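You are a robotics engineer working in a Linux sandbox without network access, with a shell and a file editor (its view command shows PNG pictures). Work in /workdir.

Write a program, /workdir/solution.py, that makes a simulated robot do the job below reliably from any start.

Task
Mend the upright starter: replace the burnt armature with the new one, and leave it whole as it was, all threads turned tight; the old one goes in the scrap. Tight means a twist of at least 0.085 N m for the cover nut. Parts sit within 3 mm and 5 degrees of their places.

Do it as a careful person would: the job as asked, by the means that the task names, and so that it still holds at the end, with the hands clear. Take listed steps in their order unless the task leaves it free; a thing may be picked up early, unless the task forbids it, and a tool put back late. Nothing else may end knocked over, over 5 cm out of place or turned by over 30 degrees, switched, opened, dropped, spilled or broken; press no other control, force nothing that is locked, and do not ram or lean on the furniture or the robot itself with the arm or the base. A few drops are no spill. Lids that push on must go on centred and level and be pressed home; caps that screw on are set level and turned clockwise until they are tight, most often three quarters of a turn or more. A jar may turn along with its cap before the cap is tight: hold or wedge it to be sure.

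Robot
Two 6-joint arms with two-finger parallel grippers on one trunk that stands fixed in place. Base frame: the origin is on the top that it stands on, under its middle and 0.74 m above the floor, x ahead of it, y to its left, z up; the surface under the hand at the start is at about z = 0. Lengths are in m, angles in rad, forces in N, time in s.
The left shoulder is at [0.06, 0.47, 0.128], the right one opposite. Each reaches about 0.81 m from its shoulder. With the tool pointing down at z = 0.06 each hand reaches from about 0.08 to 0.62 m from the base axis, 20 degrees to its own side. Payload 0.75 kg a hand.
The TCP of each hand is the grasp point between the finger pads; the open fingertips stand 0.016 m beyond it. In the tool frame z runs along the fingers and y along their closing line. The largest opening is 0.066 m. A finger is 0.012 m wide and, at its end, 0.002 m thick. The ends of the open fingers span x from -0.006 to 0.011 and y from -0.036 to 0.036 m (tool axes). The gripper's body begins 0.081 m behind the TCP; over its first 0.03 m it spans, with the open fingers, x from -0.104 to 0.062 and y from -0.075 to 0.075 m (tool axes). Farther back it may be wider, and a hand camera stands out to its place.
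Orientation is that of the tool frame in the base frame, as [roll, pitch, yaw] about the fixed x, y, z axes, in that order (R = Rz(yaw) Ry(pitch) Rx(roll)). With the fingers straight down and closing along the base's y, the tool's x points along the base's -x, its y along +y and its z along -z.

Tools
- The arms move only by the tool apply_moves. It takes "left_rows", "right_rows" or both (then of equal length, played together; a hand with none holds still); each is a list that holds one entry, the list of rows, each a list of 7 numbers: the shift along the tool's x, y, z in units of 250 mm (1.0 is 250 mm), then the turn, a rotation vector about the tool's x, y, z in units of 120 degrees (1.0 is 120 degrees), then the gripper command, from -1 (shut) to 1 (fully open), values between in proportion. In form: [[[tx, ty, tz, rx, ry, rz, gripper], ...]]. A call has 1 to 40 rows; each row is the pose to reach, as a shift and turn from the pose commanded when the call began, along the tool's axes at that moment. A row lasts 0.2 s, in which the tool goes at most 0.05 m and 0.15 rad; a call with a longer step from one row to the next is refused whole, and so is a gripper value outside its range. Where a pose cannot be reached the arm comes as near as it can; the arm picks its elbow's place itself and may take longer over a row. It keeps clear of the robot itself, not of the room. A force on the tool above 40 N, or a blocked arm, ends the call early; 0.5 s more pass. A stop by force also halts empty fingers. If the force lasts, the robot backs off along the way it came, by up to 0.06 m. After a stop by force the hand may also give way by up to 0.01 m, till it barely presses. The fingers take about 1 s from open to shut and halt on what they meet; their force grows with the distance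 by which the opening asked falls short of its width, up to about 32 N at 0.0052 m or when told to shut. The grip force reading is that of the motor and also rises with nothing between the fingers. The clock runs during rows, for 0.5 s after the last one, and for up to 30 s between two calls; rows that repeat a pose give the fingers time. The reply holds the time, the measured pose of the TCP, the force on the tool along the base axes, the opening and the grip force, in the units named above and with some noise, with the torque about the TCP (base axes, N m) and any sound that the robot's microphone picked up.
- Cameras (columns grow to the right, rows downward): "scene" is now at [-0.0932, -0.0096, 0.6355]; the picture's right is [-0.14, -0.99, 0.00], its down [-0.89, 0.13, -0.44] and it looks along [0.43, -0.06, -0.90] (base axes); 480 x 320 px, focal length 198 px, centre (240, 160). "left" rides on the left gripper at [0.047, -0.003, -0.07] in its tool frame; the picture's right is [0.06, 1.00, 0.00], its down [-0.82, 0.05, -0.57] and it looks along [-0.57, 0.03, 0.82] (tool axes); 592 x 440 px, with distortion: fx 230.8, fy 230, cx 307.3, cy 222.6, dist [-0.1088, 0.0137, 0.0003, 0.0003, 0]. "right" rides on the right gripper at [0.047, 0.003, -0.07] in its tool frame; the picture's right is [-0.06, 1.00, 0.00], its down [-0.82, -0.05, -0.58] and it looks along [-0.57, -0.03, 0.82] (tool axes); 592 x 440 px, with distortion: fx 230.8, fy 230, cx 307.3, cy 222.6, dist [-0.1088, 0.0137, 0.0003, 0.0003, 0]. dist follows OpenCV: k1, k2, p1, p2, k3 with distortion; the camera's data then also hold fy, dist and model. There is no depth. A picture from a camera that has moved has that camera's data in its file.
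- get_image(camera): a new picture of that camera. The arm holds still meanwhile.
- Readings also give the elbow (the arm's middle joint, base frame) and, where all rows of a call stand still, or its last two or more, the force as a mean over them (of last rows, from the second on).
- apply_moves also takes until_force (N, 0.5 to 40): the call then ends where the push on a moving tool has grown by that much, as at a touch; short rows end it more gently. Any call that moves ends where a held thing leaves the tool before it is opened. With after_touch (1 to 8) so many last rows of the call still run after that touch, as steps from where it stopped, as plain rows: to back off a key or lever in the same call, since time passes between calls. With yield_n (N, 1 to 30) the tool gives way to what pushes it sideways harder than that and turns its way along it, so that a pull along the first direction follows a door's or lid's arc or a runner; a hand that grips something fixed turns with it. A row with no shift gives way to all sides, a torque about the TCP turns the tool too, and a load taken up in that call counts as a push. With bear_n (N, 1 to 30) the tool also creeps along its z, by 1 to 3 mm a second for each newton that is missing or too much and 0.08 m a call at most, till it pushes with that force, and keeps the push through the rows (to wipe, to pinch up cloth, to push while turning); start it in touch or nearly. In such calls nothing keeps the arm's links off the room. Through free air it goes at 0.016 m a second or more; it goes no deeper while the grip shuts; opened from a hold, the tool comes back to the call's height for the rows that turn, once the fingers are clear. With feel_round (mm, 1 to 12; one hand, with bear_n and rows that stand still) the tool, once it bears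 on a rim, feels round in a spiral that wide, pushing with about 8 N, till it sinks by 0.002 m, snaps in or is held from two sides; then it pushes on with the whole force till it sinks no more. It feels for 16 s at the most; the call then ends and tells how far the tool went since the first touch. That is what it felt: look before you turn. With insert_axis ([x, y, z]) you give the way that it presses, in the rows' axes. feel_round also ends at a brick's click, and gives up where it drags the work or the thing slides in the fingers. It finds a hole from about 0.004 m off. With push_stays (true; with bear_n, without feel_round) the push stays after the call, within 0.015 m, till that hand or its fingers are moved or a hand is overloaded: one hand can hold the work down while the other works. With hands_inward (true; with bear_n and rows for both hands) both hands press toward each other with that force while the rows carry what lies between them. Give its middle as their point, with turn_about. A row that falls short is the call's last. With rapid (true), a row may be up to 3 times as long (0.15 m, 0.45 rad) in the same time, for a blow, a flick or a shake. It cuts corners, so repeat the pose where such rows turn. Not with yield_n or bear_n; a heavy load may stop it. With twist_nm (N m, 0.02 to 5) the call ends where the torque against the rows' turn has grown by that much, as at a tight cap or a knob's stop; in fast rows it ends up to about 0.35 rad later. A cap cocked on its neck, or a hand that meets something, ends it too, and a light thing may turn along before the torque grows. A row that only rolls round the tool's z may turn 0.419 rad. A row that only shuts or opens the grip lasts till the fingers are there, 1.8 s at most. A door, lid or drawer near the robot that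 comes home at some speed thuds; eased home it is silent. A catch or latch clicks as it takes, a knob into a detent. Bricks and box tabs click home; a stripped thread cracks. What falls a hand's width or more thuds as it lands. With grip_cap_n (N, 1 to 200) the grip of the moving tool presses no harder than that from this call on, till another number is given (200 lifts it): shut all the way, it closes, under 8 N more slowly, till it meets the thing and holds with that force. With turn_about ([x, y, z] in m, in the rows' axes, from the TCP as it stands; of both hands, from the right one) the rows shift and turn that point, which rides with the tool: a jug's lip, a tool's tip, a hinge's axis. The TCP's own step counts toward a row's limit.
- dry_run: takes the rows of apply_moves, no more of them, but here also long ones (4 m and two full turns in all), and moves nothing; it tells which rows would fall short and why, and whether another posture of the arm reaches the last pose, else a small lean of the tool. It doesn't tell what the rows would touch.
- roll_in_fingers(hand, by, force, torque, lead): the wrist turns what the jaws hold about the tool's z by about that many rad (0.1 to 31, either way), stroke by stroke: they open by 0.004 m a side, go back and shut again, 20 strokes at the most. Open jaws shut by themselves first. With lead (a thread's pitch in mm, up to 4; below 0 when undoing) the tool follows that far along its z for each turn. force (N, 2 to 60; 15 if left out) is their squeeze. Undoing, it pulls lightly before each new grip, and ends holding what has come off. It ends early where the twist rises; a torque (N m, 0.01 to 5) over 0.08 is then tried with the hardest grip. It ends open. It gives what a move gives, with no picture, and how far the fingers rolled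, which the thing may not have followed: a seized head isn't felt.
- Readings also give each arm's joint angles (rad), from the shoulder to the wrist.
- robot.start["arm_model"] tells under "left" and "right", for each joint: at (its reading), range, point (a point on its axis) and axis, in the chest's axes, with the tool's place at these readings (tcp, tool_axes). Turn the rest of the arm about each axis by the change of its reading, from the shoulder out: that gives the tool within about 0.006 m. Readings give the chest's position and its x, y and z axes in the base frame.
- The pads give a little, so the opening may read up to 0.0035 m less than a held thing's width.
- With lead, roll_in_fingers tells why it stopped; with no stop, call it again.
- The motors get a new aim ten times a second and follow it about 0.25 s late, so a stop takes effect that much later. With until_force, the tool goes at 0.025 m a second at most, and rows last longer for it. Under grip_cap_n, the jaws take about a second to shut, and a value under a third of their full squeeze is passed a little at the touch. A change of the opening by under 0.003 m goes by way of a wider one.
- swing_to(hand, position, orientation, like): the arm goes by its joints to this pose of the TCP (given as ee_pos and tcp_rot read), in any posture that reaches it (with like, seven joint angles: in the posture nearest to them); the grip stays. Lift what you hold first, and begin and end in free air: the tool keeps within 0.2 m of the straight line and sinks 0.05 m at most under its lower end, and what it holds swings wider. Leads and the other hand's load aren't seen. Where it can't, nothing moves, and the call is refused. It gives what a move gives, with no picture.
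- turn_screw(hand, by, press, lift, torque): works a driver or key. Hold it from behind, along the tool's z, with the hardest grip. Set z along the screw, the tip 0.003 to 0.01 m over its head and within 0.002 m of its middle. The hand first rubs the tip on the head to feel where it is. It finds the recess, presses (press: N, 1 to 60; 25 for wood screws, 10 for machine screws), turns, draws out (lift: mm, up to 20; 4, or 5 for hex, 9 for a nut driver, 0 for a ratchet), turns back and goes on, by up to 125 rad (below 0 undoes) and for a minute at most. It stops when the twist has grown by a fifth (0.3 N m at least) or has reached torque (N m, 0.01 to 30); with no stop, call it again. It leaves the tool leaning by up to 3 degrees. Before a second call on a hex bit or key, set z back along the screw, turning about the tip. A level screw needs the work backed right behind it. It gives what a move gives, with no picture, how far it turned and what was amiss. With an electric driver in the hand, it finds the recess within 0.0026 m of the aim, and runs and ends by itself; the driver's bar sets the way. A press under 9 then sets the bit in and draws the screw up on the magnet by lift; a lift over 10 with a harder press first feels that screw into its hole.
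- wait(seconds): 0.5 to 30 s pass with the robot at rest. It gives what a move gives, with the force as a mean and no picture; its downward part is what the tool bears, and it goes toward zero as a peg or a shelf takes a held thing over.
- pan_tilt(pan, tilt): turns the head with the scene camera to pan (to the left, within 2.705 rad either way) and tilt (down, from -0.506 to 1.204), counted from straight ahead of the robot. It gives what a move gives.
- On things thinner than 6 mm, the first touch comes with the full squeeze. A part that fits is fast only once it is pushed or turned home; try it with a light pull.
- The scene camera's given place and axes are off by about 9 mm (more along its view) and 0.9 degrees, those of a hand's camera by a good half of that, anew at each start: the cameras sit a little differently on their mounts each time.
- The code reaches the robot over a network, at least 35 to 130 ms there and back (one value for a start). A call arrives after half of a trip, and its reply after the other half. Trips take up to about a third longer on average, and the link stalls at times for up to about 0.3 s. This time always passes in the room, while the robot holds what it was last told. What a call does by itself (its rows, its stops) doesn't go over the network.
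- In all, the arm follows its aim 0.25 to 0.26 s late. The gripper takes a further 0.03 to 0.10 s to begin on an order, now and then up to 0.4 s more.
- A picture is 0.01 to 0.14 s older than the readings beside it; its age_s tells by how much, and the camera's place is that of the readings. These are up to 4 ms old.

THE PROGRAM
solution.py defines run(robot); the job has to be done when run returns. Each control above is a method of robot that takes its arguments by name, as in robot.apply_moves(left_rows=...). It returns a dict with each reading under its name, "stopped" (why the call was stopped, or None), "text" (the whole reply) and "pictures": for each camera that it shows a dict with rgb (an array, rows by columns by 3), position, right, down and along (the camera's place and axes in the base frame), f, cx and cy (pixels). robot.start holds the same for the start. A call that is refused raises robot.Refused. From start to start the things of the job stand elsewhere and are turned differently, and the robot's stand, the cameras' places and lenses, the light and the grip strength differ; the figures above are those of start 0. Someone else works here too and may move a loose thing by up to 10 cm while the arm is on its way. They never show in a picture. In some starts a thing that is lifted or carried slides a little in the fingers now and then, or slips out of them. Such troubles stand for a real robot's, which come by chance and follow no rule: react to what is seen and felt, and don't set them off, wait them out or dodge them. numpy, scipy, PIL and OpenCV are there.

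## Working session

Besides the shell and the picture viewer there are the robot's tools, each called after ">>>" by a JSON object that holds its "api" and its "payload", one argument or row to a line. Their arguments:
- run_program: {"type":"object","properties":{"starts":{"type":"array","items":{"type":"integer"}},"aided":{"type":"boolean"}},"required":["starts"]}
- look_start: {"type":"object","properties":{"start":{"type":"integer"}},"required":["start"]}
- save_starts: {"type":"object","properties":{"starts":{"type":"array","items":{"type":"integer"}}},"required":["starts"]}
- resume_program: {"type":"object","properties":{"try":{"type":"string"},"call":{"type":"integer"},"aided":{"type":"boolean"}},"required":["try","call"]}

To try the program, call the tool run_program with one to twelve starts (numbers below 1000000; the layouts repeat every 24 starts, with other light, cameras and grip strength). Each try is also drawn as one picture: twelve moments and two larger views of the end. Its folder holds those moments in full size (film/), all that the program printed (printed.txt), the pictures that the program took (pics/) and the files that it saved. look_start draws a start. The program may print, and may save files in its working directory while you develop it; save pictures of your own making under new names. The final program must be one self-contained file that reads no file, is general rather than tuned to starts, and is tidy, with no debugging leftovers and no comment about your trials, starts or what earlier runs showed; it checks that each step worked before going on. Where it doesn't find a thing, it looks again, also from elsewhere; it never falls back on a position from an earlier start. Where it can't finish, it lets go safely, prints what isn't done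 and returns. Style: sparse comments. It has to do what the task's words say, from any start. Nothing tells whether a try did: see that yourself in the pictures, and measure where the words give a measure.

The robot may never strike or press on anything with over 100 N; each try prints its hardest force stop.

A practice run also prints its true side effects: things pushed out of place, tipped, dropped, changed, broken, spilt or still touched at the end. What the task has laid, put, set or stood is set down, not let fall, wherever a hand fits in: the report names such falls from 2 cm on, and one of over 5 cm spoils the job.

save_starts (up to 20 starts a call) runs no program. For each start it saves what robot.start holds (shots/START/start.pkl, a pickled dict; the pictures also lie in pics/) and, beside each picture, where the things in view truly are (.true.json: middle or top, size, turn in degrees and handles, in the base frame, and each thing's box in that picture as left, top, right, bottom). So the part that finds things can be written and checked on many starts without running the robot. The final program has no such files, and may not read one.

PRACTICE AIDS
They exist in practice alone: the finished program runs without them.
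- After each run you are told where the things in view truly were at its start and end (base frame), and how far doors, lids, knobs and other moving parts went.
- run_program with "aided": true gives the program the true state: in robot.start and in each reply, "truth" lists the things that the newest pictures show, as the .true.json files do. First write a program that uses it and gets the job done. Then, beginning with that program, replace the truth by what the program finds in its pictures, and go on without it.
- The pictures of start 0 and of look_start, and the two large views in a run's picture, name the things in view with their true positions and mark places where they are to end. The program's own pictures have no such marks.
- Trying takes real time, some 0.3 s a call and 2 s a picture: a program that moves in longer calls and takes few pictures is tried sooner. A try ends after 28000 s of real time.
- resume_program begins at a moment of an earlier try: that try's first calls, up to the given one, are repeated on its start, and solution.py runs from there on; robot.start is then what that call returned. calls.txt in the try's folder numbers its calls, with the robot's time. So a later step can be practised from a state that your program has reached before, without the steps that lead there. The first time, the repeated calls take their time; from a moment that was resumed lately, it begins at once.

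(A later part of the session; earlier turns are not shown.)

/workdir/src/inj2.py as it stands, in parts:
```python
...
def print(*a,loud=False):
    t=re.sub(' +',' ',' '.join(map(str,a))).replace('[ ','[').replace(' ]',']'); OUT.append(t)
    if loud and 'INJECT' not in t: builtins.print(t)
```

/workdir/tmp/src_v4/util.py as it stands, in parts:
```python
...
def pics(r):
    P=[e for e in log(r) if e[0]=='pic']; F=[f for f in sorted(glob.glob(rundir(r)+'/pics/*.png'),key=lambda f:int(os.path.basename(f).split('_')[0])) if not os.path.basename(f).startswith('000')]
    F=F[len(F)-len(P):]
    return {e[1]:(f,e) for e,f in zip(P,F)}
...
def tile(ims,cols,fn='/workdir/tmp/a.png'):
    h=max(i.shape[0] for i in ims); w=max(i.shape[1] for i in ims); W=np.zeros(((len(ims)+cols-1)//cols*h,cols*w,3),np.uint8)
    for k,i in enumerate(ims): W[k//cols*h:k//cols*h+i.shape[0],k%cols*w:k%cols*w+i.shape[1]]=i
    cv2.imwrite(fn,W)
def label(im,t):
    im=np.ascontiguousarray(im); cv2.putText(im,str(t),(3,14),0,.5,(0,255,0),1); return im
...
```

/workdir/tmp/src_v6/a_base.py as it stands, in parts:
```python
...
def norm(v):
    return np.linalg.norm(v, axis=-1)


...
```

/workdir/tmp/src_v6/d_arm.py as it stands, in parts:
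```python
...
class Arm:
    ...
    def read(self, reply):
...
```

>>> {"api": "run_program", "payload": {
  "starts": [48,49,50,51,52,53,54,55],
  "aided": true
}}

```text
start 48: the program ran to its end; ended at 1164 s after 506 calls; force stops 0; side effects: st cap was dropped, not set down; picture: runs/028_start48/film.png
truly, at the start (base frame, m): starter housing middle [0.208, 0.123, 0.079], turned -69.0 degrees; starter can middle [0.208, 0.123, 0.086], turned -69.0 degrees; new armature middle [0.35, 0.058, 0.018], turned 170.0 degrees; brush plate middle [0.208, 0.123, 0.118], turned -69.0 degrees; starter end cover middle [0.208, 0.123, 0.134], turned -69.0 degrees; cover nut middle [0.196, 0.155, 0.152], turned -69.0 degrees; cover nut middle [0.221, 0.09, 0.152], turned -69.0 degrees; scrap top [0.275, -0.336, 0.004], turned -81.0 degrees; armature block middle [0.193, -0.132, 0.02], turned -69.0 degrees; starter leaflet middle [0.48, 0.024, 0.133], turned -89.0 degrees; pressure plate middle [0.363, 0.435, 0.032], turned -80.0 degrees; steel plate middle [0.223, 0.435, 0.021], turned -94.0 degrees; scrap tray middle [0.275, -0.336, 0.018], turned -81.0 degrees; ribbed plate rest middle [0.293, 0.505, 0.01], turned -90.0 degrees
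truly, at the end (base frame, m): starter housing middle [0.208, 0.123, 0.079], turned -69.0 degrees; starter can middle [0.208, 0.123, 0.086], turned -69.0 degrees; new armature middle [0.35, 0.058, 0.018], turned 170.0 degrees; brush plate middle [0.209, 0.122, 0.118], turned -69.0 degrees; starter end cover middle [0.197, 0.353, 0.018], turned 130.0 degrees; cover nut middle [0.099, 0.074, 0.007], turned 88.0 degrees; burnt armature middle [0.208, 0.123, 0.085], turned -69.0 degrees; scrap top [0.275, -0.336, 0.004], turned -81.0 degrees; pressure plate middle [0.363, 0.435, 0.032], turned -80.0 degrees; steel plate middle [0.223, 0.435, 0.021], turned -94.0 degrees; ribbed plate rest middle [0.293, 0.505, 0.01], turned -90.0 degrees; steel plate middle [0.363, 0.575, 0.021], turned -78.0 degrees; scrap tray middle [0.275, -0.336, 0.018], turned -81.0 degrees; steel plate middle [0.223, 0.575, 0.021], turned -83.0 degrees
491 no hand can move the end cover
496 no hand can move the end cover
500 no hand can move the end cover
FAILED no hand can move the end cover

start 49: the program ran to its end; ended at 890 s after 379 calls; force stops 0; side effects: none; picture: runs/028_start49/film.png
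truly, at the start (base frame, m): starter housing middle [0.34, -0.01, 0.079], turned -75.0 degrees; starter can middle [0.34, -0.01, 0.086], turned -75.0 degrees; new armature middle [0.137, -0.053, 0.018], turned 46.0 degrees; brush plate middle [0.34, -0.01, 0.118], turned -75.0 degrees; starter end cover middle [0.34, -0.01, 0.134], turned -75.0 degrees; cover nut middle [0.331, 0.024, 0.152], turned -75.0 degrees; cover nut middle [0.349, -0.044, 0.152], turned -75.0 degrees; scrap top [0.246, -0.384, 0.004], turned -78.0 degrees; armature block middle [0.22, -0.192, 0.02], turned -107.0 degrees; starter leaflet middle [0.593, -0.009, 0.133], turned -92.0 degrees; scrap tray middle [0.246, -0.384, 0.018], turned -78.0 degrees; steel plate middle [0.273, 0.385, 0.021], turned -94.0 degrees; pressure plate middle [0.413, 0.385, 0.032], turned -80.0 degrees
truly, at the end (base frame, m): starter housing middle [0.34, -0.01, 0.079], turned -75.0 degrees; starter can middle [0.34, -0.009, 0.086], turned -75.0 degrees; new armature middle [0.097, -0.14, 0.018], turned 60.0 degrees; brush plate middle [0.34, -0.009, 0.118], turned -75.0 degrees; starter end cover middle [0.352, 0.134, 0.026], turned 71.0 degrees; cover nut middle [0.218, -0.042, 0.007], turned 30.0 degrees; burnt armature middle [0.34, -0.01, 0.085], turned -75.0 degrees; scrap top [0.246, -0.384, 0.004], turned -78.0 degrees; steel plate middle [0.273, 0.385, 0.021], turned -94.0 degrees; pressure plate middle [0.413, 0.385, 0.032], turned -80.0 degrees; steel plate middle [0.273, 0.525, 0.021], turned -83.0 degrees; ribbed plate rest middle [0.343, 0.455, 0.01], turned -90.0 degrees; steel plate middle [0.413, 0.525, 0.021], turned -78.0 degrees; scrap tray middle [0.246, -0.384, 0.018], turned -78.0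 degrees; clutch basket middle [0.278, 0.71, 0.048], turned -90.0 degrees; armature block middle [0.22, -0.192, 0.02], turned -107.0 degrees
365 no hand can move the end cover
369 no hand can move the end cover
373 no hand can move the end cover
FAILED no hand can move the end cover

start 50: the program ran to its end; ended at 638 s after 267 calls; force stops 0; side effects: none; picture: runs/028_start50/film.png
truly, at the start (base frame, m): starter housing middle [0.313, 0.008, 0.079], turned -101.0 degrees; starter can middle [0.313, 0.008, 0.086], turned -101.0 degrees; new armature middle [0.144, -0.057, 0.018], turned 138.0 degrees; brush plate middle [0.313, 0.008, 0.118], turned -101.0 degrees; starter end cover middle [0.313, 0.008, 0.134], turned -101.0 degrees; cover nut middle [0.32, 0.042, 0.152], turned -101.0 degrees; cover nut middle [0.307, -0.027, 0.152], turned -101.0 degrees; scrap top [0.139, -0.241, 0.004], turned -79.0 degrees; armature block middle [0.331, -0.171, 0.02], turned -79.0 degrees; scrap tray middle [0.139, -0.241, 0.018], turned -79.0 degrees; starter leaflet middle [0.573, -0.004, 0.133], turned -78.0 degrees; steel plate middle [0.273, 0.385, 0.021], turned -94.0 degrees; pressure plate middle [0.413, 0.385, 0.032], turned -80.0 degrees
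truly, at the end (base frame, m): starter housing middle [0.313, 0.008, 0.079], turned -101.0 degrees; starter can middle [0.313, 0.008, 0.086], turned -100.0 degrees; new armature middle [0.144, -0.057, 0.018], turned 138.0 degrees; brush plate middle [0.313, 0.008, 0.118], turned -100.0 degrees; starter end cover middle [0.058, 0.101, 0.017], turned 154.0 degrees; cover nut middle [0.382, 0.139, 0.007], turned 90.0 degrees; cover nut middle [0.186, 0.057, 0.007], turned 23.0 degrees; burnt armature middle [0.313, 0.008, 0.085], turned -101.0 degrees; scrap top [0.139, -0.241, 0.004], turned -79.0 degrees; steel plate middle [0.273, 0.385, 0.021], turned -94.0 degrees; pressure plate middle [0.413, 0.385, 0.032], turned -80.0 degrees; steel plate middle [0.273, 0.525, 0.021], turned -83.0 degrees; ribbed plate rest middle [0.343, 0.455, 0.01], turned -90.0 degrees; steel plate middle [0.413, 0.525, 0.021], turned -78.0 degrees; clutch basket middle [0.278, 0.71, 0.048], turned -90.0 degrees; armature block middle [0.331, -0.171, 0.02], turned -79.0 degrees
251 no hand can move the end cover
256 no hand can move the end cover
261 no hand can move the end cover
FAILED no hand can move the end cover

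start 51: the program ran to its end; ended at 1031 s after 442 calls; force stops 0; side effects: none; picture: runs/028_start51/film.png
truly, at the start (base frame, m): starter housing middle [0.334, 0.027, 0.079], turned -90.0 degrees; starter can middle [0.334, 0.027, 0.086], turned -90.0 degrees; new armature middle [0.124, -0.129, 0.018], turned 168.0 degrees; brush plate middle [0.334, 0.027, 0.118], turned -90.0 degrees; starter end cover middle [0.334, 0.027, 0.134], turned -90.0 degrees; cover nut middle [0.333, 0.062, 0.152], turned -90.0 degrees; cover nut middle [0.334, -0.008, 0.152], turned -90.0 degrees; scrap top [0.207, -0.302, 0.004], turned -110.0 degrees; armature block middle [0.34, -0.139, 0.02], turned -90.0 degrees; scrap tray middle [0.207, -0.302, 0.018], turned -110.0 degrees; starter leaflet middle [0.592, -0.116, 0.133], turned -102.0 degrees; steel plate middle [0.273, 0.385, 0.021], turned -94.0 degrees; pressure plate middle [0.413, 0.385, 0.032], turned -80.0 degrees
truly, at the end (base frame, m): starter housing middle [0.333, 0.027, 0.079], turned -90.0 degrees; starter can middle [0.333, 0.026, 0.086], turned -90.0 degrees; new armature middle [0.124, -0.129, 0.018], turned 168.0 degrees; brush plate middle [0.333, 0.027, 0.118], turned -90.0 degrees; starter end cover middle [0.544, 0.131, 0.026], turned 43.0 degrees; cover nut middle [0.222, -0.021, 0.007], turned 150.0 degrees; cover nut middle [0.22, 0.082, 0.007], turned -178.0 degrees; burnt armature middle [0.334, 0.027, 0.085], turned -90.0 degrees; scrap top [0.207, -0.302, 0.004], turned -110.0 degrees; steel plate middle [0.273, 0.385, 0.021], turned -94.0 degrees; pressure plate middle [0.413, 0.385, 0.032], turned -80.0 degrees; steel plate middle [0.273, 0.525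, 0.021], turned -83.0 degrees; ribbed plate rest middle [0.343, 0.455, 0.01], turned -90.0 degrees; steel plate middle [0.413, 0.525, 0.021], turned -78.0 degrees; scrap tray middle [0.207, -0.302, 0.018], turned -110.0 degrees; clutch basket middle [0.278, 0.71, 0.048], turned -90.0 degrees
306 the left arm was stopped in row 10 (left hand): the held thing left the tool
324 the left arm was stopped in row 10 (left hand): the held thing left the tool
426 no hand can move the end cover
431 no hand can move the end cover
436 no hand can move the end cover
FAILED no hand can move the end cover

start 52: the program ran to its end; ended at 801 s after 319 calls; force stops 0; side effects: none; picture: runs/028_start52/film.png
truly, at the start (base frame, m): starter housing middle [0.331, -0.016, 0.079], turned -89.0 degrees; starter can middle [0.331, -0.016, 0.086], turned -89.0 degrees; new armature middle [0.212, -0.016, 0.018], turned 159.0 degrees; brush plate middle [0.331, -0.016, 0.118], turned -89.0 degrees; starter end cover middle [0.331, -0.016, 0.134], turned -89.0 degrees; cover nut middle [0.331, 0.019, 0.152], turned -89.0 degrees; cover nut middle [0.332, -0.051, 0.152], turned -89.0 degrees; scrap top [0.373, -0.351, 0.004], turned -73.0 degrees; steel plate middle [0.413, 0.525, 0.021], turned -78.0 degrees; pressure plate middle [0.413, 0.385, 0.032], turned -80.0 degrees; ribbed plate rest middle [0.343, 0.455, 0.01], turned -90.0 degrees; armature block middle [0.184, -0.183, 0.02], turned -79.0 degrees; steel plate middle [0.273, 0.525, 0.021], turned -83.0 degrees; steel plate middle [0.273, 0.385, 0.021], turned -94.0 degrees; scrap tray middle [0.373, -0.351, 0.018], turned -73.0 degrees; spring and bolt board middle [0.432, 0.71, 0.013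], turned -90.0 degrees
truly, at the end (base frame, m): starter housing middle [0.331, -0.016, 0.079], turned -89.0 degrees; starter can middle [0.331, -0.016, 0.086], turned -88.0 degrees; new armature middle [0.212, -0.016, 0.018], turned 159.0 degrees; brush plate middle [0.331, -0.015, 0.118], turned -89.0 degrees; starter end cover middle [0.336, -0.057, 0.135], turned 50.0 degrees; cover nut middle [0.455, 0.098, 0.007], turned 150.0 degrees; cover nut middle [0.458, -0.141, 0.007], turned 88.0 degrees; burnt armature middle [0.331, -0.016, 0.085], turned -89.0 degrees; scrap top [0.373, -0.351, 0.004], turned -73.0 degrees; steel plate middle [0.273, 0.385, 0.021], turned -94.0 degrees; pressure plate middle [0.413, 0.385, 0.032], turned -80.0 degrees; steel plate middle [0.273, 0.525, 0.021], turned -83.0 degrees; ribbed plate rest middle [0.343, 0.455, 0.01], turned -90.0 degrees; steel plate middle [0.413, 0.525, 0.021], turned -78.0 degrees; scrap tray middle [0.373, -0.351, 0.018], turned -73.0 degrees; clutch basket middle [0.278, 0.71, 0.048], turned -90.0 degrees
303 the end cover isn't found
308 no hand can move the end cover
313 no hand can move the end cover
FAILED no hand can move the end cover

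start 53: the program ran to its end; ended at 1150 s after 482 calls; force stops 0; side effects: st cap was dropped, not set down; picture: runs/028_start53/film.png
truly, at the start (base frame, m): starter housing middle [0.2, 0.008, 0.079], turned -91.0 degrees; starter can middle [0.2, 0.008, 0.086], turned -91.0 degrees; new armature middle [0.07, -0.127, 0.018], turned 109.0 degrees; brush plate middle [0.2, 0.008, 0.118], turned -91.0 degrees; starter end cover middle [0.2, 0.008, 0.134], turned -91.0 degrees; cover nut middle [0.201, 0.043, 0.152], turned -91.0 degrees; cover nut middle [0.2, -0.027, 0.152], turned -91.0 degrees; scrap top [0.28, -0.367, 0.004], turned -66.0 degrees; steel plate middle [0.363, 0.475, 0.021], turned -78.0 degrees; pressure plate middle [0.363, 0.335, 0.032], turned -80.0 degrees; scrap tray middle [0.28, -0.367, 0.018], turned -66.0 degrees; ribbed plate rest middle [0.293, 0.405, 0.01], turned -90.0 degrees; armature block middle [0.226, -0.16, 0.02], turned -95.0 degrees; steel plate middle [0.223, 0.475, 0.021], turned -83.0 degrees; clutch leaflet middle [0.579, 0.66, 0.133], turned -90.0 degrees; spring and bolt board middle [0.382, 0.66, 0.013], turned -90.0 degrees
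truly, at the end (base frame, m): starter housing middle [0.2, 0.008, 0.079], turned -91.0 degrees; starter can middle [0.2, 0.008, 0.086], turned -91.0 degrees; new armature middle [0.07, -0.127, 0.018], turned 109.0 degrees; brush plate middle [0.201, 0.008, 0.118], turned -91.0 degrees; starter end cover middle [0.059, 0.05, 0.026], turned 161.0 degrees; cover nut middle [0.259, 0.133, 0.007], turned 149.0 degrees; cover nut middle [0.083, 0.083, 0.007], turned 148.0 degrees; burnt armature middle [0.2, 0.008, 0.085], turned -91.0 degrees; scrap top [0.28, -0.367, 0.004], turned -66.0 degrees; steel plate middle [0.363, 0.475, 0.021], turned -78.0 degrees; pressure plate middle [0.363, 0.335, 0.032], turned -80.0 degrees; steel plate middle [0.223, 0.475, 0.021], turned -83.0 degrees; ribbed plate rest middle [0.293, 0.405, 0.01], turned -90.0 degrees; scrap tray middle [0.28, -0.367, 0.018], turned -66.0 degrees; steel plate middle [0.223, 0.335, 0.021], turned -94.0 degrees; clutch basket middle [0.228, 0.66, 0.048], turned -90.0 degrees
466 no hand can move the end cover
471 no hand can move the end cover
476 no hand can move the end cover
FAILED no hand can move the end cover

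start 54: the program ran to its end; ended at 1170 s after 551 calls; force stops 3, the hardest at 49 N; side effects: st cap was dropped, not set down; picture: runs/028_start54/film.png
truly, at the start (base frame, m): starter housing middle [0.348, 0.058, 0.079], turned -113.0 degrees; starter can middle [0.348, 0.058, 0.086], turned -113.0 degrees; new armature middle [0.436, -0.093, 0.018], turned 154.0 degrees; brush plate middle [0.348, 0.058, 0.118], turned -113.0 degrees; starter end cover middle [0.348, 0.058, 0.134], turned -113.0 degrees; cover nut middle [0.362, 0.09, 0.152], turned -113.0 degrees; cover nut middle [0.334, 0.026, 0.152], turned -113.0 degrees; scrap top [0.274, -0.356, 0.004], turned -120.0 degrees; armature block middle [0.238, -0.171, 0.02], turned -81.0 degrees; starter leaflet middle [0.56, -0.133, 0.133], turned -87.0 degrees; scrap tray middle [0.274, -0.356, 0.018], turned -120.0 degrees; steel plate middle [0.273, 0.385, 0.021], turned -94.0 degrees; pressure plate middle [0.413, 0.385, 0.032], turned -80.0 degrees
truly, at the end (base frame, m): starter housing middle [0.348, 0.058, 0.079], turned -113.0 degrees; starter can middle [0.348, 0.058, 0.086], turned -107.0 degrees; new armature middle [0.436, -0.093, 0.018], turned 154.0 degrees; brush plate middle [0.185, -0.005, 0.008], turned -151.0 degrees; starter end cover middle [0.331, 0.066, 0.128], turned -114.0 degrees; cover nut middle [0.447, 0.175, 0.007], turned 89.0 degrees; cover nut middle [0.243, -0.044, 0.007], turned 29.0 degrees; burnt armature middle [0.347, 0.058, 0.085], turned -112.0 degrees; scrap top [0.274, -0.356, 0.004], turned -120.0 degrees; steel plate middle [0.273, 0.385, 0.021], turned -94.0 degrees; pressure plate middle [0.413, 0.385, 0.032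], turned -80.0 degrees; steel plate middle [0.273, 0.525, 0.021], turned -83.0 degrees; ribbed plate rest middle [0.343, 0.455, 0.01], turned -90.0 degrees; steel plate middle [0.413, 0.525, 0.021], turned -78.0 degrees; scrap tray middle [0.274, -0.356, 0.018], turned -120.0 degrees; clutch basket middle [0.278, 0.71, 0.048], turned -90.0 degrees
533 the left arm was stopped in row 9 (left hand): the force on the tool passed its limit at 49 N (the readings are from after the stop)
539 the left arm was stopped in row 10 (left hand): the force on the tool passed its limit at 49 N (the readings are from after the stop)
545 the left arm was stopped in row 9 (left hand): the force on the tool passed its limit at 47 N (the readings are from after the stop)
FAILED the left arm was stopped in row 9 (left hand): the force on the tool passed its limit at 47 N (the readings are from after the stop)

start 55: the program ran to its end; ended at 1176 s after 536 calls; force stops 0; side effects: st cap was dropped, not set down; picture: runs/028_start55/film.png
truly, at the start (base frame, m): starter housing middle [0.345, -0.008, 0.079], turned -79.0 degrees; starter can middle [0.345, -0.008, 0.086], turned -79.0 degrees; new armature middle [0.169, 0.087, 0.018], turned -149.0 degrees; brush plate middle [0.345, -0.008, 0.118], turned -79.0 degrees; starter end cover middle [0.345, -0.008, 0.134], turned -79.0 degrees; cover nut middle [0.338, 0.026, 0.152], turned -79.0 degrees; cover nut middle [0.352, -0.043, 0.152], turned -79.0 degrees; scrap top [0.35, -0.311, 0.004], turned -121.0 degrees; armature block middle [0.217, -0.112, 0.02], turned -94.0 degrees; scrap tray middle [0.35, -0.311, 0.018], turned -121.0 degrees; starter leaflet middle [0.598, 0.047, 0.133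], turned -97.0 degrees; steel plate middle [0.273, 0.385, 0.021], turned -94.0 degrees; pressure plate middle [0.413, 0.385, 0.032], turned -80.0 degrees
truly, at the end (base frame, m): starter housing middle [0.345, -0.008, 0.079], turned -79.0 degrees; starter can middle [0.344, -0.008, 0.086], turned -79.0 degrees; new armature middle [0.169, 0.087, 0.018], turned -149.0 degrees; brush plate middle [0.344, -0.008, 0.118], turned -79.0 degrees; starter end cover middle [0.264, -0.054, 0.018], turned 163.0 degrees; cover nut middle [0.446, 0.11, 0.007], turned 119.0 degrees; cover nut middle [0.398, -0.144, 0.007], turned 118.0 degrees; burnt armature middle [0.345, -0.008, 0.085], turned -79.0 degrees; scrap top [0.35, -0.311, 0.004], turned -121.0 degrees; steel plate middle [0.273, 0.385, 0.021], turned -94.0 degrees; pressure plate middle [0.413, 0.385, 0.032], turned -80.0 degrees; steel plate middle [0.273, 0.525, 0.021], turned -83.0 degrees; ribbed plate rest middle [0.343, 0.455, 0.01], turned -90.0 degrees; steel plate middle [0.413, 0.525, 0.021], turned -78.0 degrees; scrap tray middle [0.35, -0.311, 0.018], turned -121.0 degrees; clutch basket middle [0.278, 0.71, 0.048], turned -90.0 degrees
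522 no hand can move the end cover
526 no hand can move the end cover
530 no hand can move the end cover
FAILED no hand can move the end cover
```

```bash
cd /workdir/src; cat > t52.py <<'EOF'
from tl import *
from builtins import print
import re
ims=[]
for d in sorted(glob.glob('/workdir/runs/%s*'%sys.argv[1])):
    run=os.path.basename(d); P=pics(run); txt=open(d+'/out.txt').read(); name=sys.argv[2]; row=[]
    for m in re.finditer(r'^(\d+) (INJECT .*?\) (\S+)|TROUBLE .*left the tool)',txt,re.M):
        for n in P:
            t=[t for t in P[n][1][4] or [] if name in t['name'] and 'centre' in t]
            if n>int(m[1])+2 and t:
                s=P[n][1][5]['x']; c=np.array(t[0]['centre']); row.append('%s@%s:r%.0f z%.0f t%.0f'%(m[3] or 'nat',m[1],norm(c[:2]-s[:2])*1e3,c[2]*1e3,t[0]['tilt'])); break
    print(run[4:],' | '.join(row))
    n=[n for n in P if P[n][1][2]!='scene'][-1]; ims.append(label(cv2.resize(cv2.imread(P[n][0])[::-1,::-1],None,fx=.8,fy=.8),'%s %d'%(run,n)))
tile(ims,4)
EOF
python t52.py 028 "end cover"
```

```text
start48 0.87@183:r28 z147 t42 | 0.75@252:r115 z19 t162 | 0.66@365:r93 z18 t163 | 0.66@479:r228 z18 t174
start49 0.55@241:r152 z17 t0 | 0.66@336:r146 z26 t90
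start50 0.5@233:r272 z17 t0
start51 0.6@261:r70 z29 t180 | nat@306:r253 z17 t0 | nat@324:r253 z17 t0 | 0.67@404:r236 z26 t90
start52 0.83@237:r43 z136 t66
start53 0.52@232:r128 z17 t0 | 0.6@301:r101 z23 t15 | 0.59@371:r164 z17 t0 | 0.85@437:r148 z26 t90
start54 0.88@200:r116 z17 t180 | 0.74@316:r315 z17 t0 | 0.64@445:r147 z17 t0 | 0.76@518:r15 z128 t41
start55 0.64@281:r101 z17 t180 | 0.59@379:r130 z17 t180 | 0.89@509:r95 z18 t168
```

View /workdir/tmp/a.png

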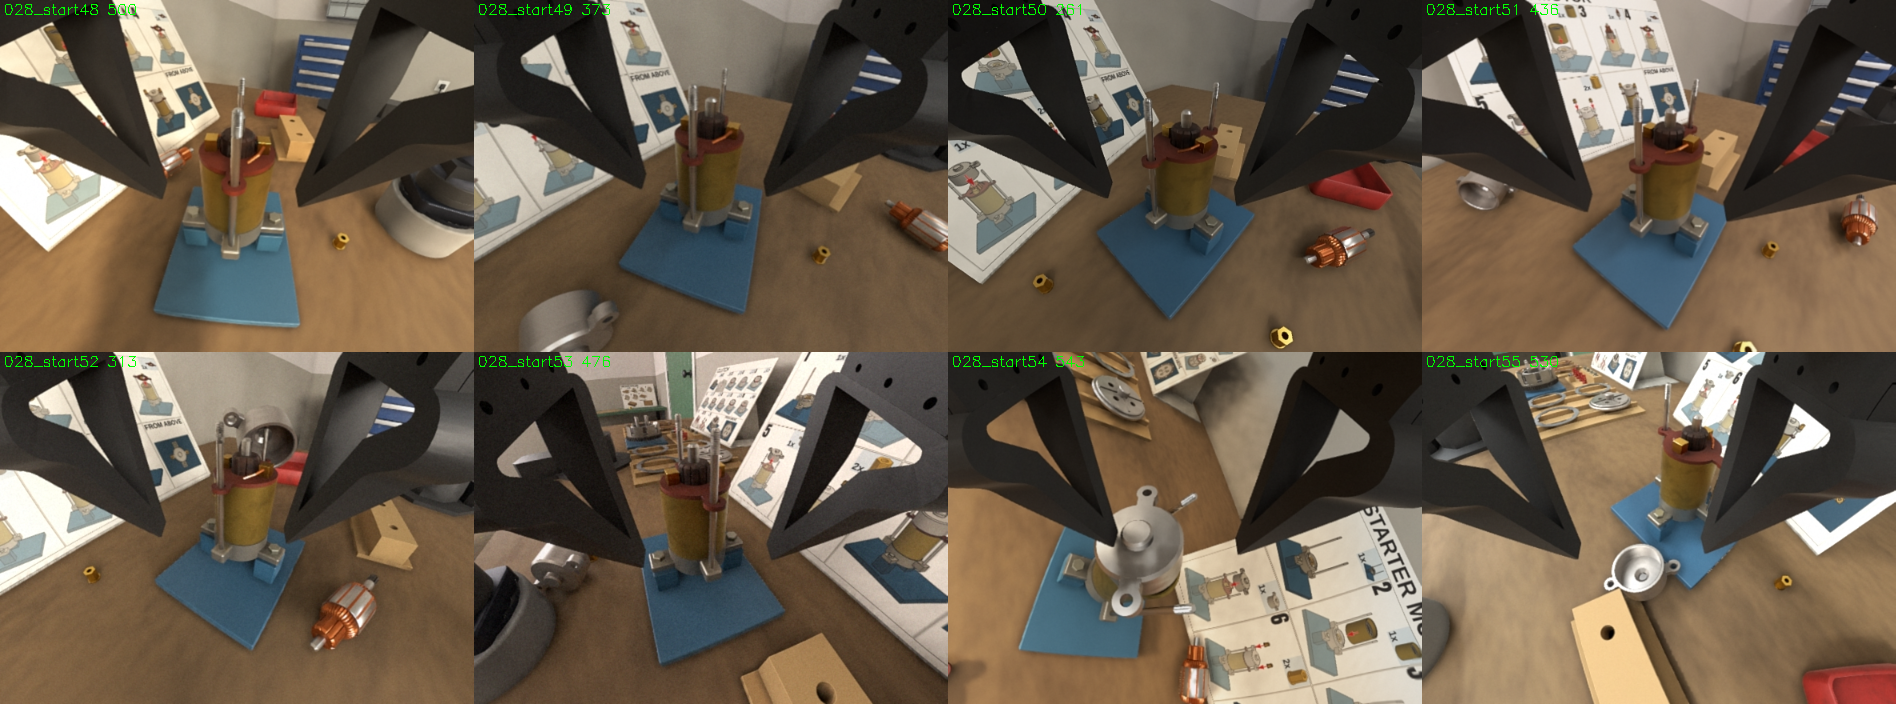

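```bash
cd /workdir/src; f(){ awk -v a=$2 -v b=$3 '$1>=a && $1<=b' ../runs/028_start$1/out.txt | grep -v "learn\|lower" | cut -c1-125 | awk '$1!=p || /round|TROU/ {print} {p=$1}'; echo; }; f 54 445 535 | tail -32; f 51 296 330; f 50 236 252; f 48 183 215
```

```text
453 spot end cover 0.36 m 22 [-4.36 10.89 -13.37] [12.6 4.42 9.16] 0.15 0.97
455 search end cover 0.78 m 3 [35.99 135.64 0.91] [0.01 0.04 -100.21]
457 spot end cover 0.65 m 0 [-0.12 -0.17 -1.01] [0.02 0.03 -0.09] 0.81 1.00
460 spot end cover 0.61 m 0 [-0.26 0.15 -0.04] [-0.03 0.19 -0.09] 0.74 1.00
466 round end cover l z 19.5 err [0.4 0.2 -0.4] [0.1 -0.3 0.1] F [1.2, 0.7, -0.9] Tz -0.07 op 0.0659
467 pinched l z 19.8 F [-0.5, 1.6, 0.5] Tz -0.08 op 0.0512
468 lifted l z 33.5 err [-2.6 0.2 -1.3] [0.2 0.4 0.2] F [-1.1, 2.7, -3.0] Tz 0.0 op 0.0512
469 held end cover 0.63 m 0 [-0.63 0.02 -0.46] [-0.09 -0.08 0.12]
471 held end cover 0.62 m 0 [0.04 -0.13 -0.02] [0.19 0.04 0.02]
473 held end cover 0.64 m 0 [-0.01 -0.02 0.02] [0.04 -0. -0.]
478 aimed l z 139.5 err [-0.3 0. -0.5] [0.4 -0.2 -0.1] F [-0.1, 1.2, -1.9] Tz 0.03 op 0.0512
486 held end cover 0.62 m 0 [0.01 0.06 0.01] [-0.05 0.26 0.07]
490 seated end cover 0.61 m 1 [0.16 -0.31 -2.66] [-0.32 0.09 -0.08]
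496 round end cover l z 137.9 err [0.2 0.3 0.9] [-0.1 0. 0.1] F [-3.7, 5.3, -1.9] Tz -0.04 op 0.0659
497 pinched l z 138.6 F [0.0, 0.6, 1.0] Tz 0.04 op 0.0512
498 lifted l z 165.2 err [0.9 -0.2 0.2] [-0.1 -0.1 0.1] F [1.5, -2.7, 1.0] Tz 0.01 op 0.0512
499 held end cover 0.61 m 2 [0.61 -0.12 2.5] [0.27 0.18 0.07]
501 held end cover 0.64 m 0 [-0.03 0.01 -0.05] [-0.03 -0.08 0.05]
510 spot end cover 0.69 m 0 [0.3 -0.3 0.11] [-0.08 -0.01 -0.04] 0.84 1.00
512 spot end cover 0.70 m 0 [0.41 -0.57 0.23] [-0.12 0.01 -0.] 0.86 1.00
514 round end cover l z 27.1 err [0.1 -0.2 -0.7] [0. -0.3 -0.4] F [1.9, -3.7, -1.0] Tz -0.02 op 0.0659
515 pinched l z 27.3 F [0.9, -2.1, 0.6] Tz 0.01 op 0.0512
516 lifted l z 40.0 err [-0.1 1.5 -2.9] [0.6 0.2 -0.1] F [-0.6, 5.4, -2.2] Tz 0.01 op 0.0512
517 held end cover 0.66 m 0 [0.76 -0.01 -0.89] [0.01 0.31 -0.43]
518 INJECT (2, 'in') 0.76 [325.35 72.09 197.28]
520 TROUBLE injected
526 spot end cover 0.65 m 48 [-7.17 3.3 -1.08] [-19.11 -36.18 -3.39] 0.84 0.76
528 spot end cover 0.73 m 0 [-0.32 -0.18 -0.54] [0.03 -0.21 -0.16] 0.86 0.75
531 spot end cover 0.73 m 1 [-0.2 -0.64 0.81] [-0.24 -0.01 0.17] 0.74 0.75
532 STOPPED stopped in row 9 (left hand): the force on the tool passed its limit at 49 N (the readings are from after the 
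533 TROUBLE the left arm was stopped in row 9 (left hand): the force on the tool passed its limit at 49 N (the readings are f

303 round end cover l z 21.4 err [-0.5 0.1 -0.1] [-0.1 0.1 0.] F [2.1, -1.0, -0.7] Tz 0.06 op 0.066
304 pinched l z 21.6 F [0.4, -0.1, -0.2] Tz -0.05 op 0.0512
305 STOPPED stopped in row 10 (left hand): the held thing left the tool; the commanded pose is now the measured one
306 TROUBLE the left arm was stopped in row 10 (left hand): the held thing left the tool
312 search end cover 0.69 m 4 [7.67 0.46 0.39] [-0.35 0.45 115.34]
314 spot end cover 0.62 m 1 [-0.07 0.17 1.24] [0.19 -0.02 0.2] 0.83 1.00
317 spot end cover 0.65 m 0 [0.28 0.52 -0.08] [0.03 -0.07 0.01] 0.78 1.00
321 round end cover l z 21.7 err [0.1 -0.6 0.2] [0.1 -0.3 -0.1] F [2.5, -1.2, -0.2] Tz -0.07 op 0.066
322 pinched l z 21.7 F [2.2, -1.4, -0.6] Tz 0.03 op 0.0512
323 STOPPED stopped in row 10 (left hand): the held thing left the tool; the commanded pose is now the measured one
324 TROUBLE the left arm was stopped in row 10 (left hand): the held thing left the tool
330 search end cover 0.69 m 4 [-1.16 -0.64 0.76] [-0.35 0.24 117.19]

241 spot end cover 0.25 m 14 [-4.58 11.9 -12.99] [5.17 -1.78 3.44] -0.46 1.00
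243 search end cover 0.56 m 9 [30.41 -19.21 10.98] [-0.06 0.02 169.46]
246 spot end cover 0.45 m 1 [-1.11 9.22 0.3] [0.03 0.04 0.01] 0.83 1.00
251 spot cover nut 0.85 m 6 [-13.14 15.4 -0.21] [-0.01 0.06 0.01] -0.03 1.00
251 TROUBLE no hand can move the end cover

183 INJECT (2, 'in') 0.87 [191.37 160.59 213.19]
185 TROUBLE injected
190 spot end cover 0.35 m 13 [-4.07 7.44 -12.26] [8.17 6.15 -0.1] 0.05 0.98
192 spot end cover 0.71 m 0 [0.88 0.5 -0.04] [-0.09 -0.24 0.26] 0.86 0.74
194 spot end cover 0.72 m 1 [1.03 0.41 -0.86] [0.21 0.08 0.17] 0.73 0.74
197 round end cover l z 151.6 err [0. 0.1 0.1] [-0. 0. -0.2] F [1.8, 0.0, -1.9] Tz -0.05 op 0.0655
198 pinched l z 151.9 F [1.0, 0.5, -0.4] Tz -0.09 op 0.051
199 lifted l z 164.4 err [-0.9 -0.4 -0.6] [0.2 0.1 -0.3] F [0.6, -0.6, 0.0] Tz -0.08 op 0.051
200 held end cover 0.63 m 0 [0.35 -0.07 -0.05] [0.41 0.82 0.]
202 held end cover 0.63 m 0 [0.02 0.14 0.02] [-0.27 0.04 -0.04]
204 held end cover 0.62 m 0 [-0.01 0.08 0.01] [-0.17 -0.02 0.01]
212 aimed l z 140.6 err [-0.3 0. 0.6] [0.1 -0.4 0.1] F [-0.9, 2.0, -1.5] Tz 0.06 op 0.051
```

```bash
cd /workdir/src; ls; wc -l a_base.py b_shape.py c_view.py d_arm.py e_room.py f_job.py g_job.py dev.py; cat mk.sh; cat mkfinal.py
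```

```text
a_base.py
b_shape.py
c_view.py
d_arm.py
dev.py
e10.py
e11.py
e12.py
e7.py
e8.py
e9.py
e_room.py
ed.py
f_job.py
g_job.py
ids.py
inj.py
inj2.py
mk.sh
mkfinal.py
moved.py
old
p1.py
p2.py
p3.py
st.py
st2.py
state.py
t12.py
t13.py
t14.py
t15.py
t16.py
t17.py
t18.py
t19.py
t20.py
t21.py
t22.py
t23.py
t24.py
t25.py
t26.py
t27.py
t28.py
t29.py
t30.py
t31.py
t32.py
t33.py
t34.py
t35.py
t36.py
t37.py
t38.py
t39.py
t4.py
t40.py
t41.py
t42.py
t43.py
t44.py
t45.py
t46.py
t47.py
t48.py
t49.py
t50.py
t51.py
t52.py
t7.py
t9.py
tl.py
util.py
  108 a_base.py
  265 b_shape.py
  225 c_view.py
  293 d_arm.py
  140 e_room.py
  241 f_job.py
  581 g_job.py
   68 dev.py
 1921 total
#!/bin/bash
cd /workdir/src; cat a_base.py b_shape.py c_view.py d_arm.py e_room.py f_job.py $(ls g_job.py 2>/dev/null) dev.py "$@" > ../solution.py; python -m py_compile ../solution.py
import re,sys,py_compile
src=''.join(open('/workdir/src/'+f).read().rstrip('\n')+'\n\n\n' for f in ('a_base.py','b_shape.py','c_view.py','d_arm.py','e_room.py','f_job.py','g_job.py'))
hook=re.compile(r'^\s*(self\.(report|trace|complain)\(|self\.job\.(trace|note)\(|self\.twist = )')
out='\n'.join(l for l in src.split('\n') if not hook.match(l))
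out=re.sub(r'\n{4,}','\n\n\n',out).rstrip('\n')+'\n'
fn=sys.argv[1] if sys.argv[1:] else '/workdir/solution.py'
open(fn,'w').write(out); py_compile.compile(fn,doraise=True); print(out.count('\n'),'lines; longest',max(map(len,out.split('\n'))))
```

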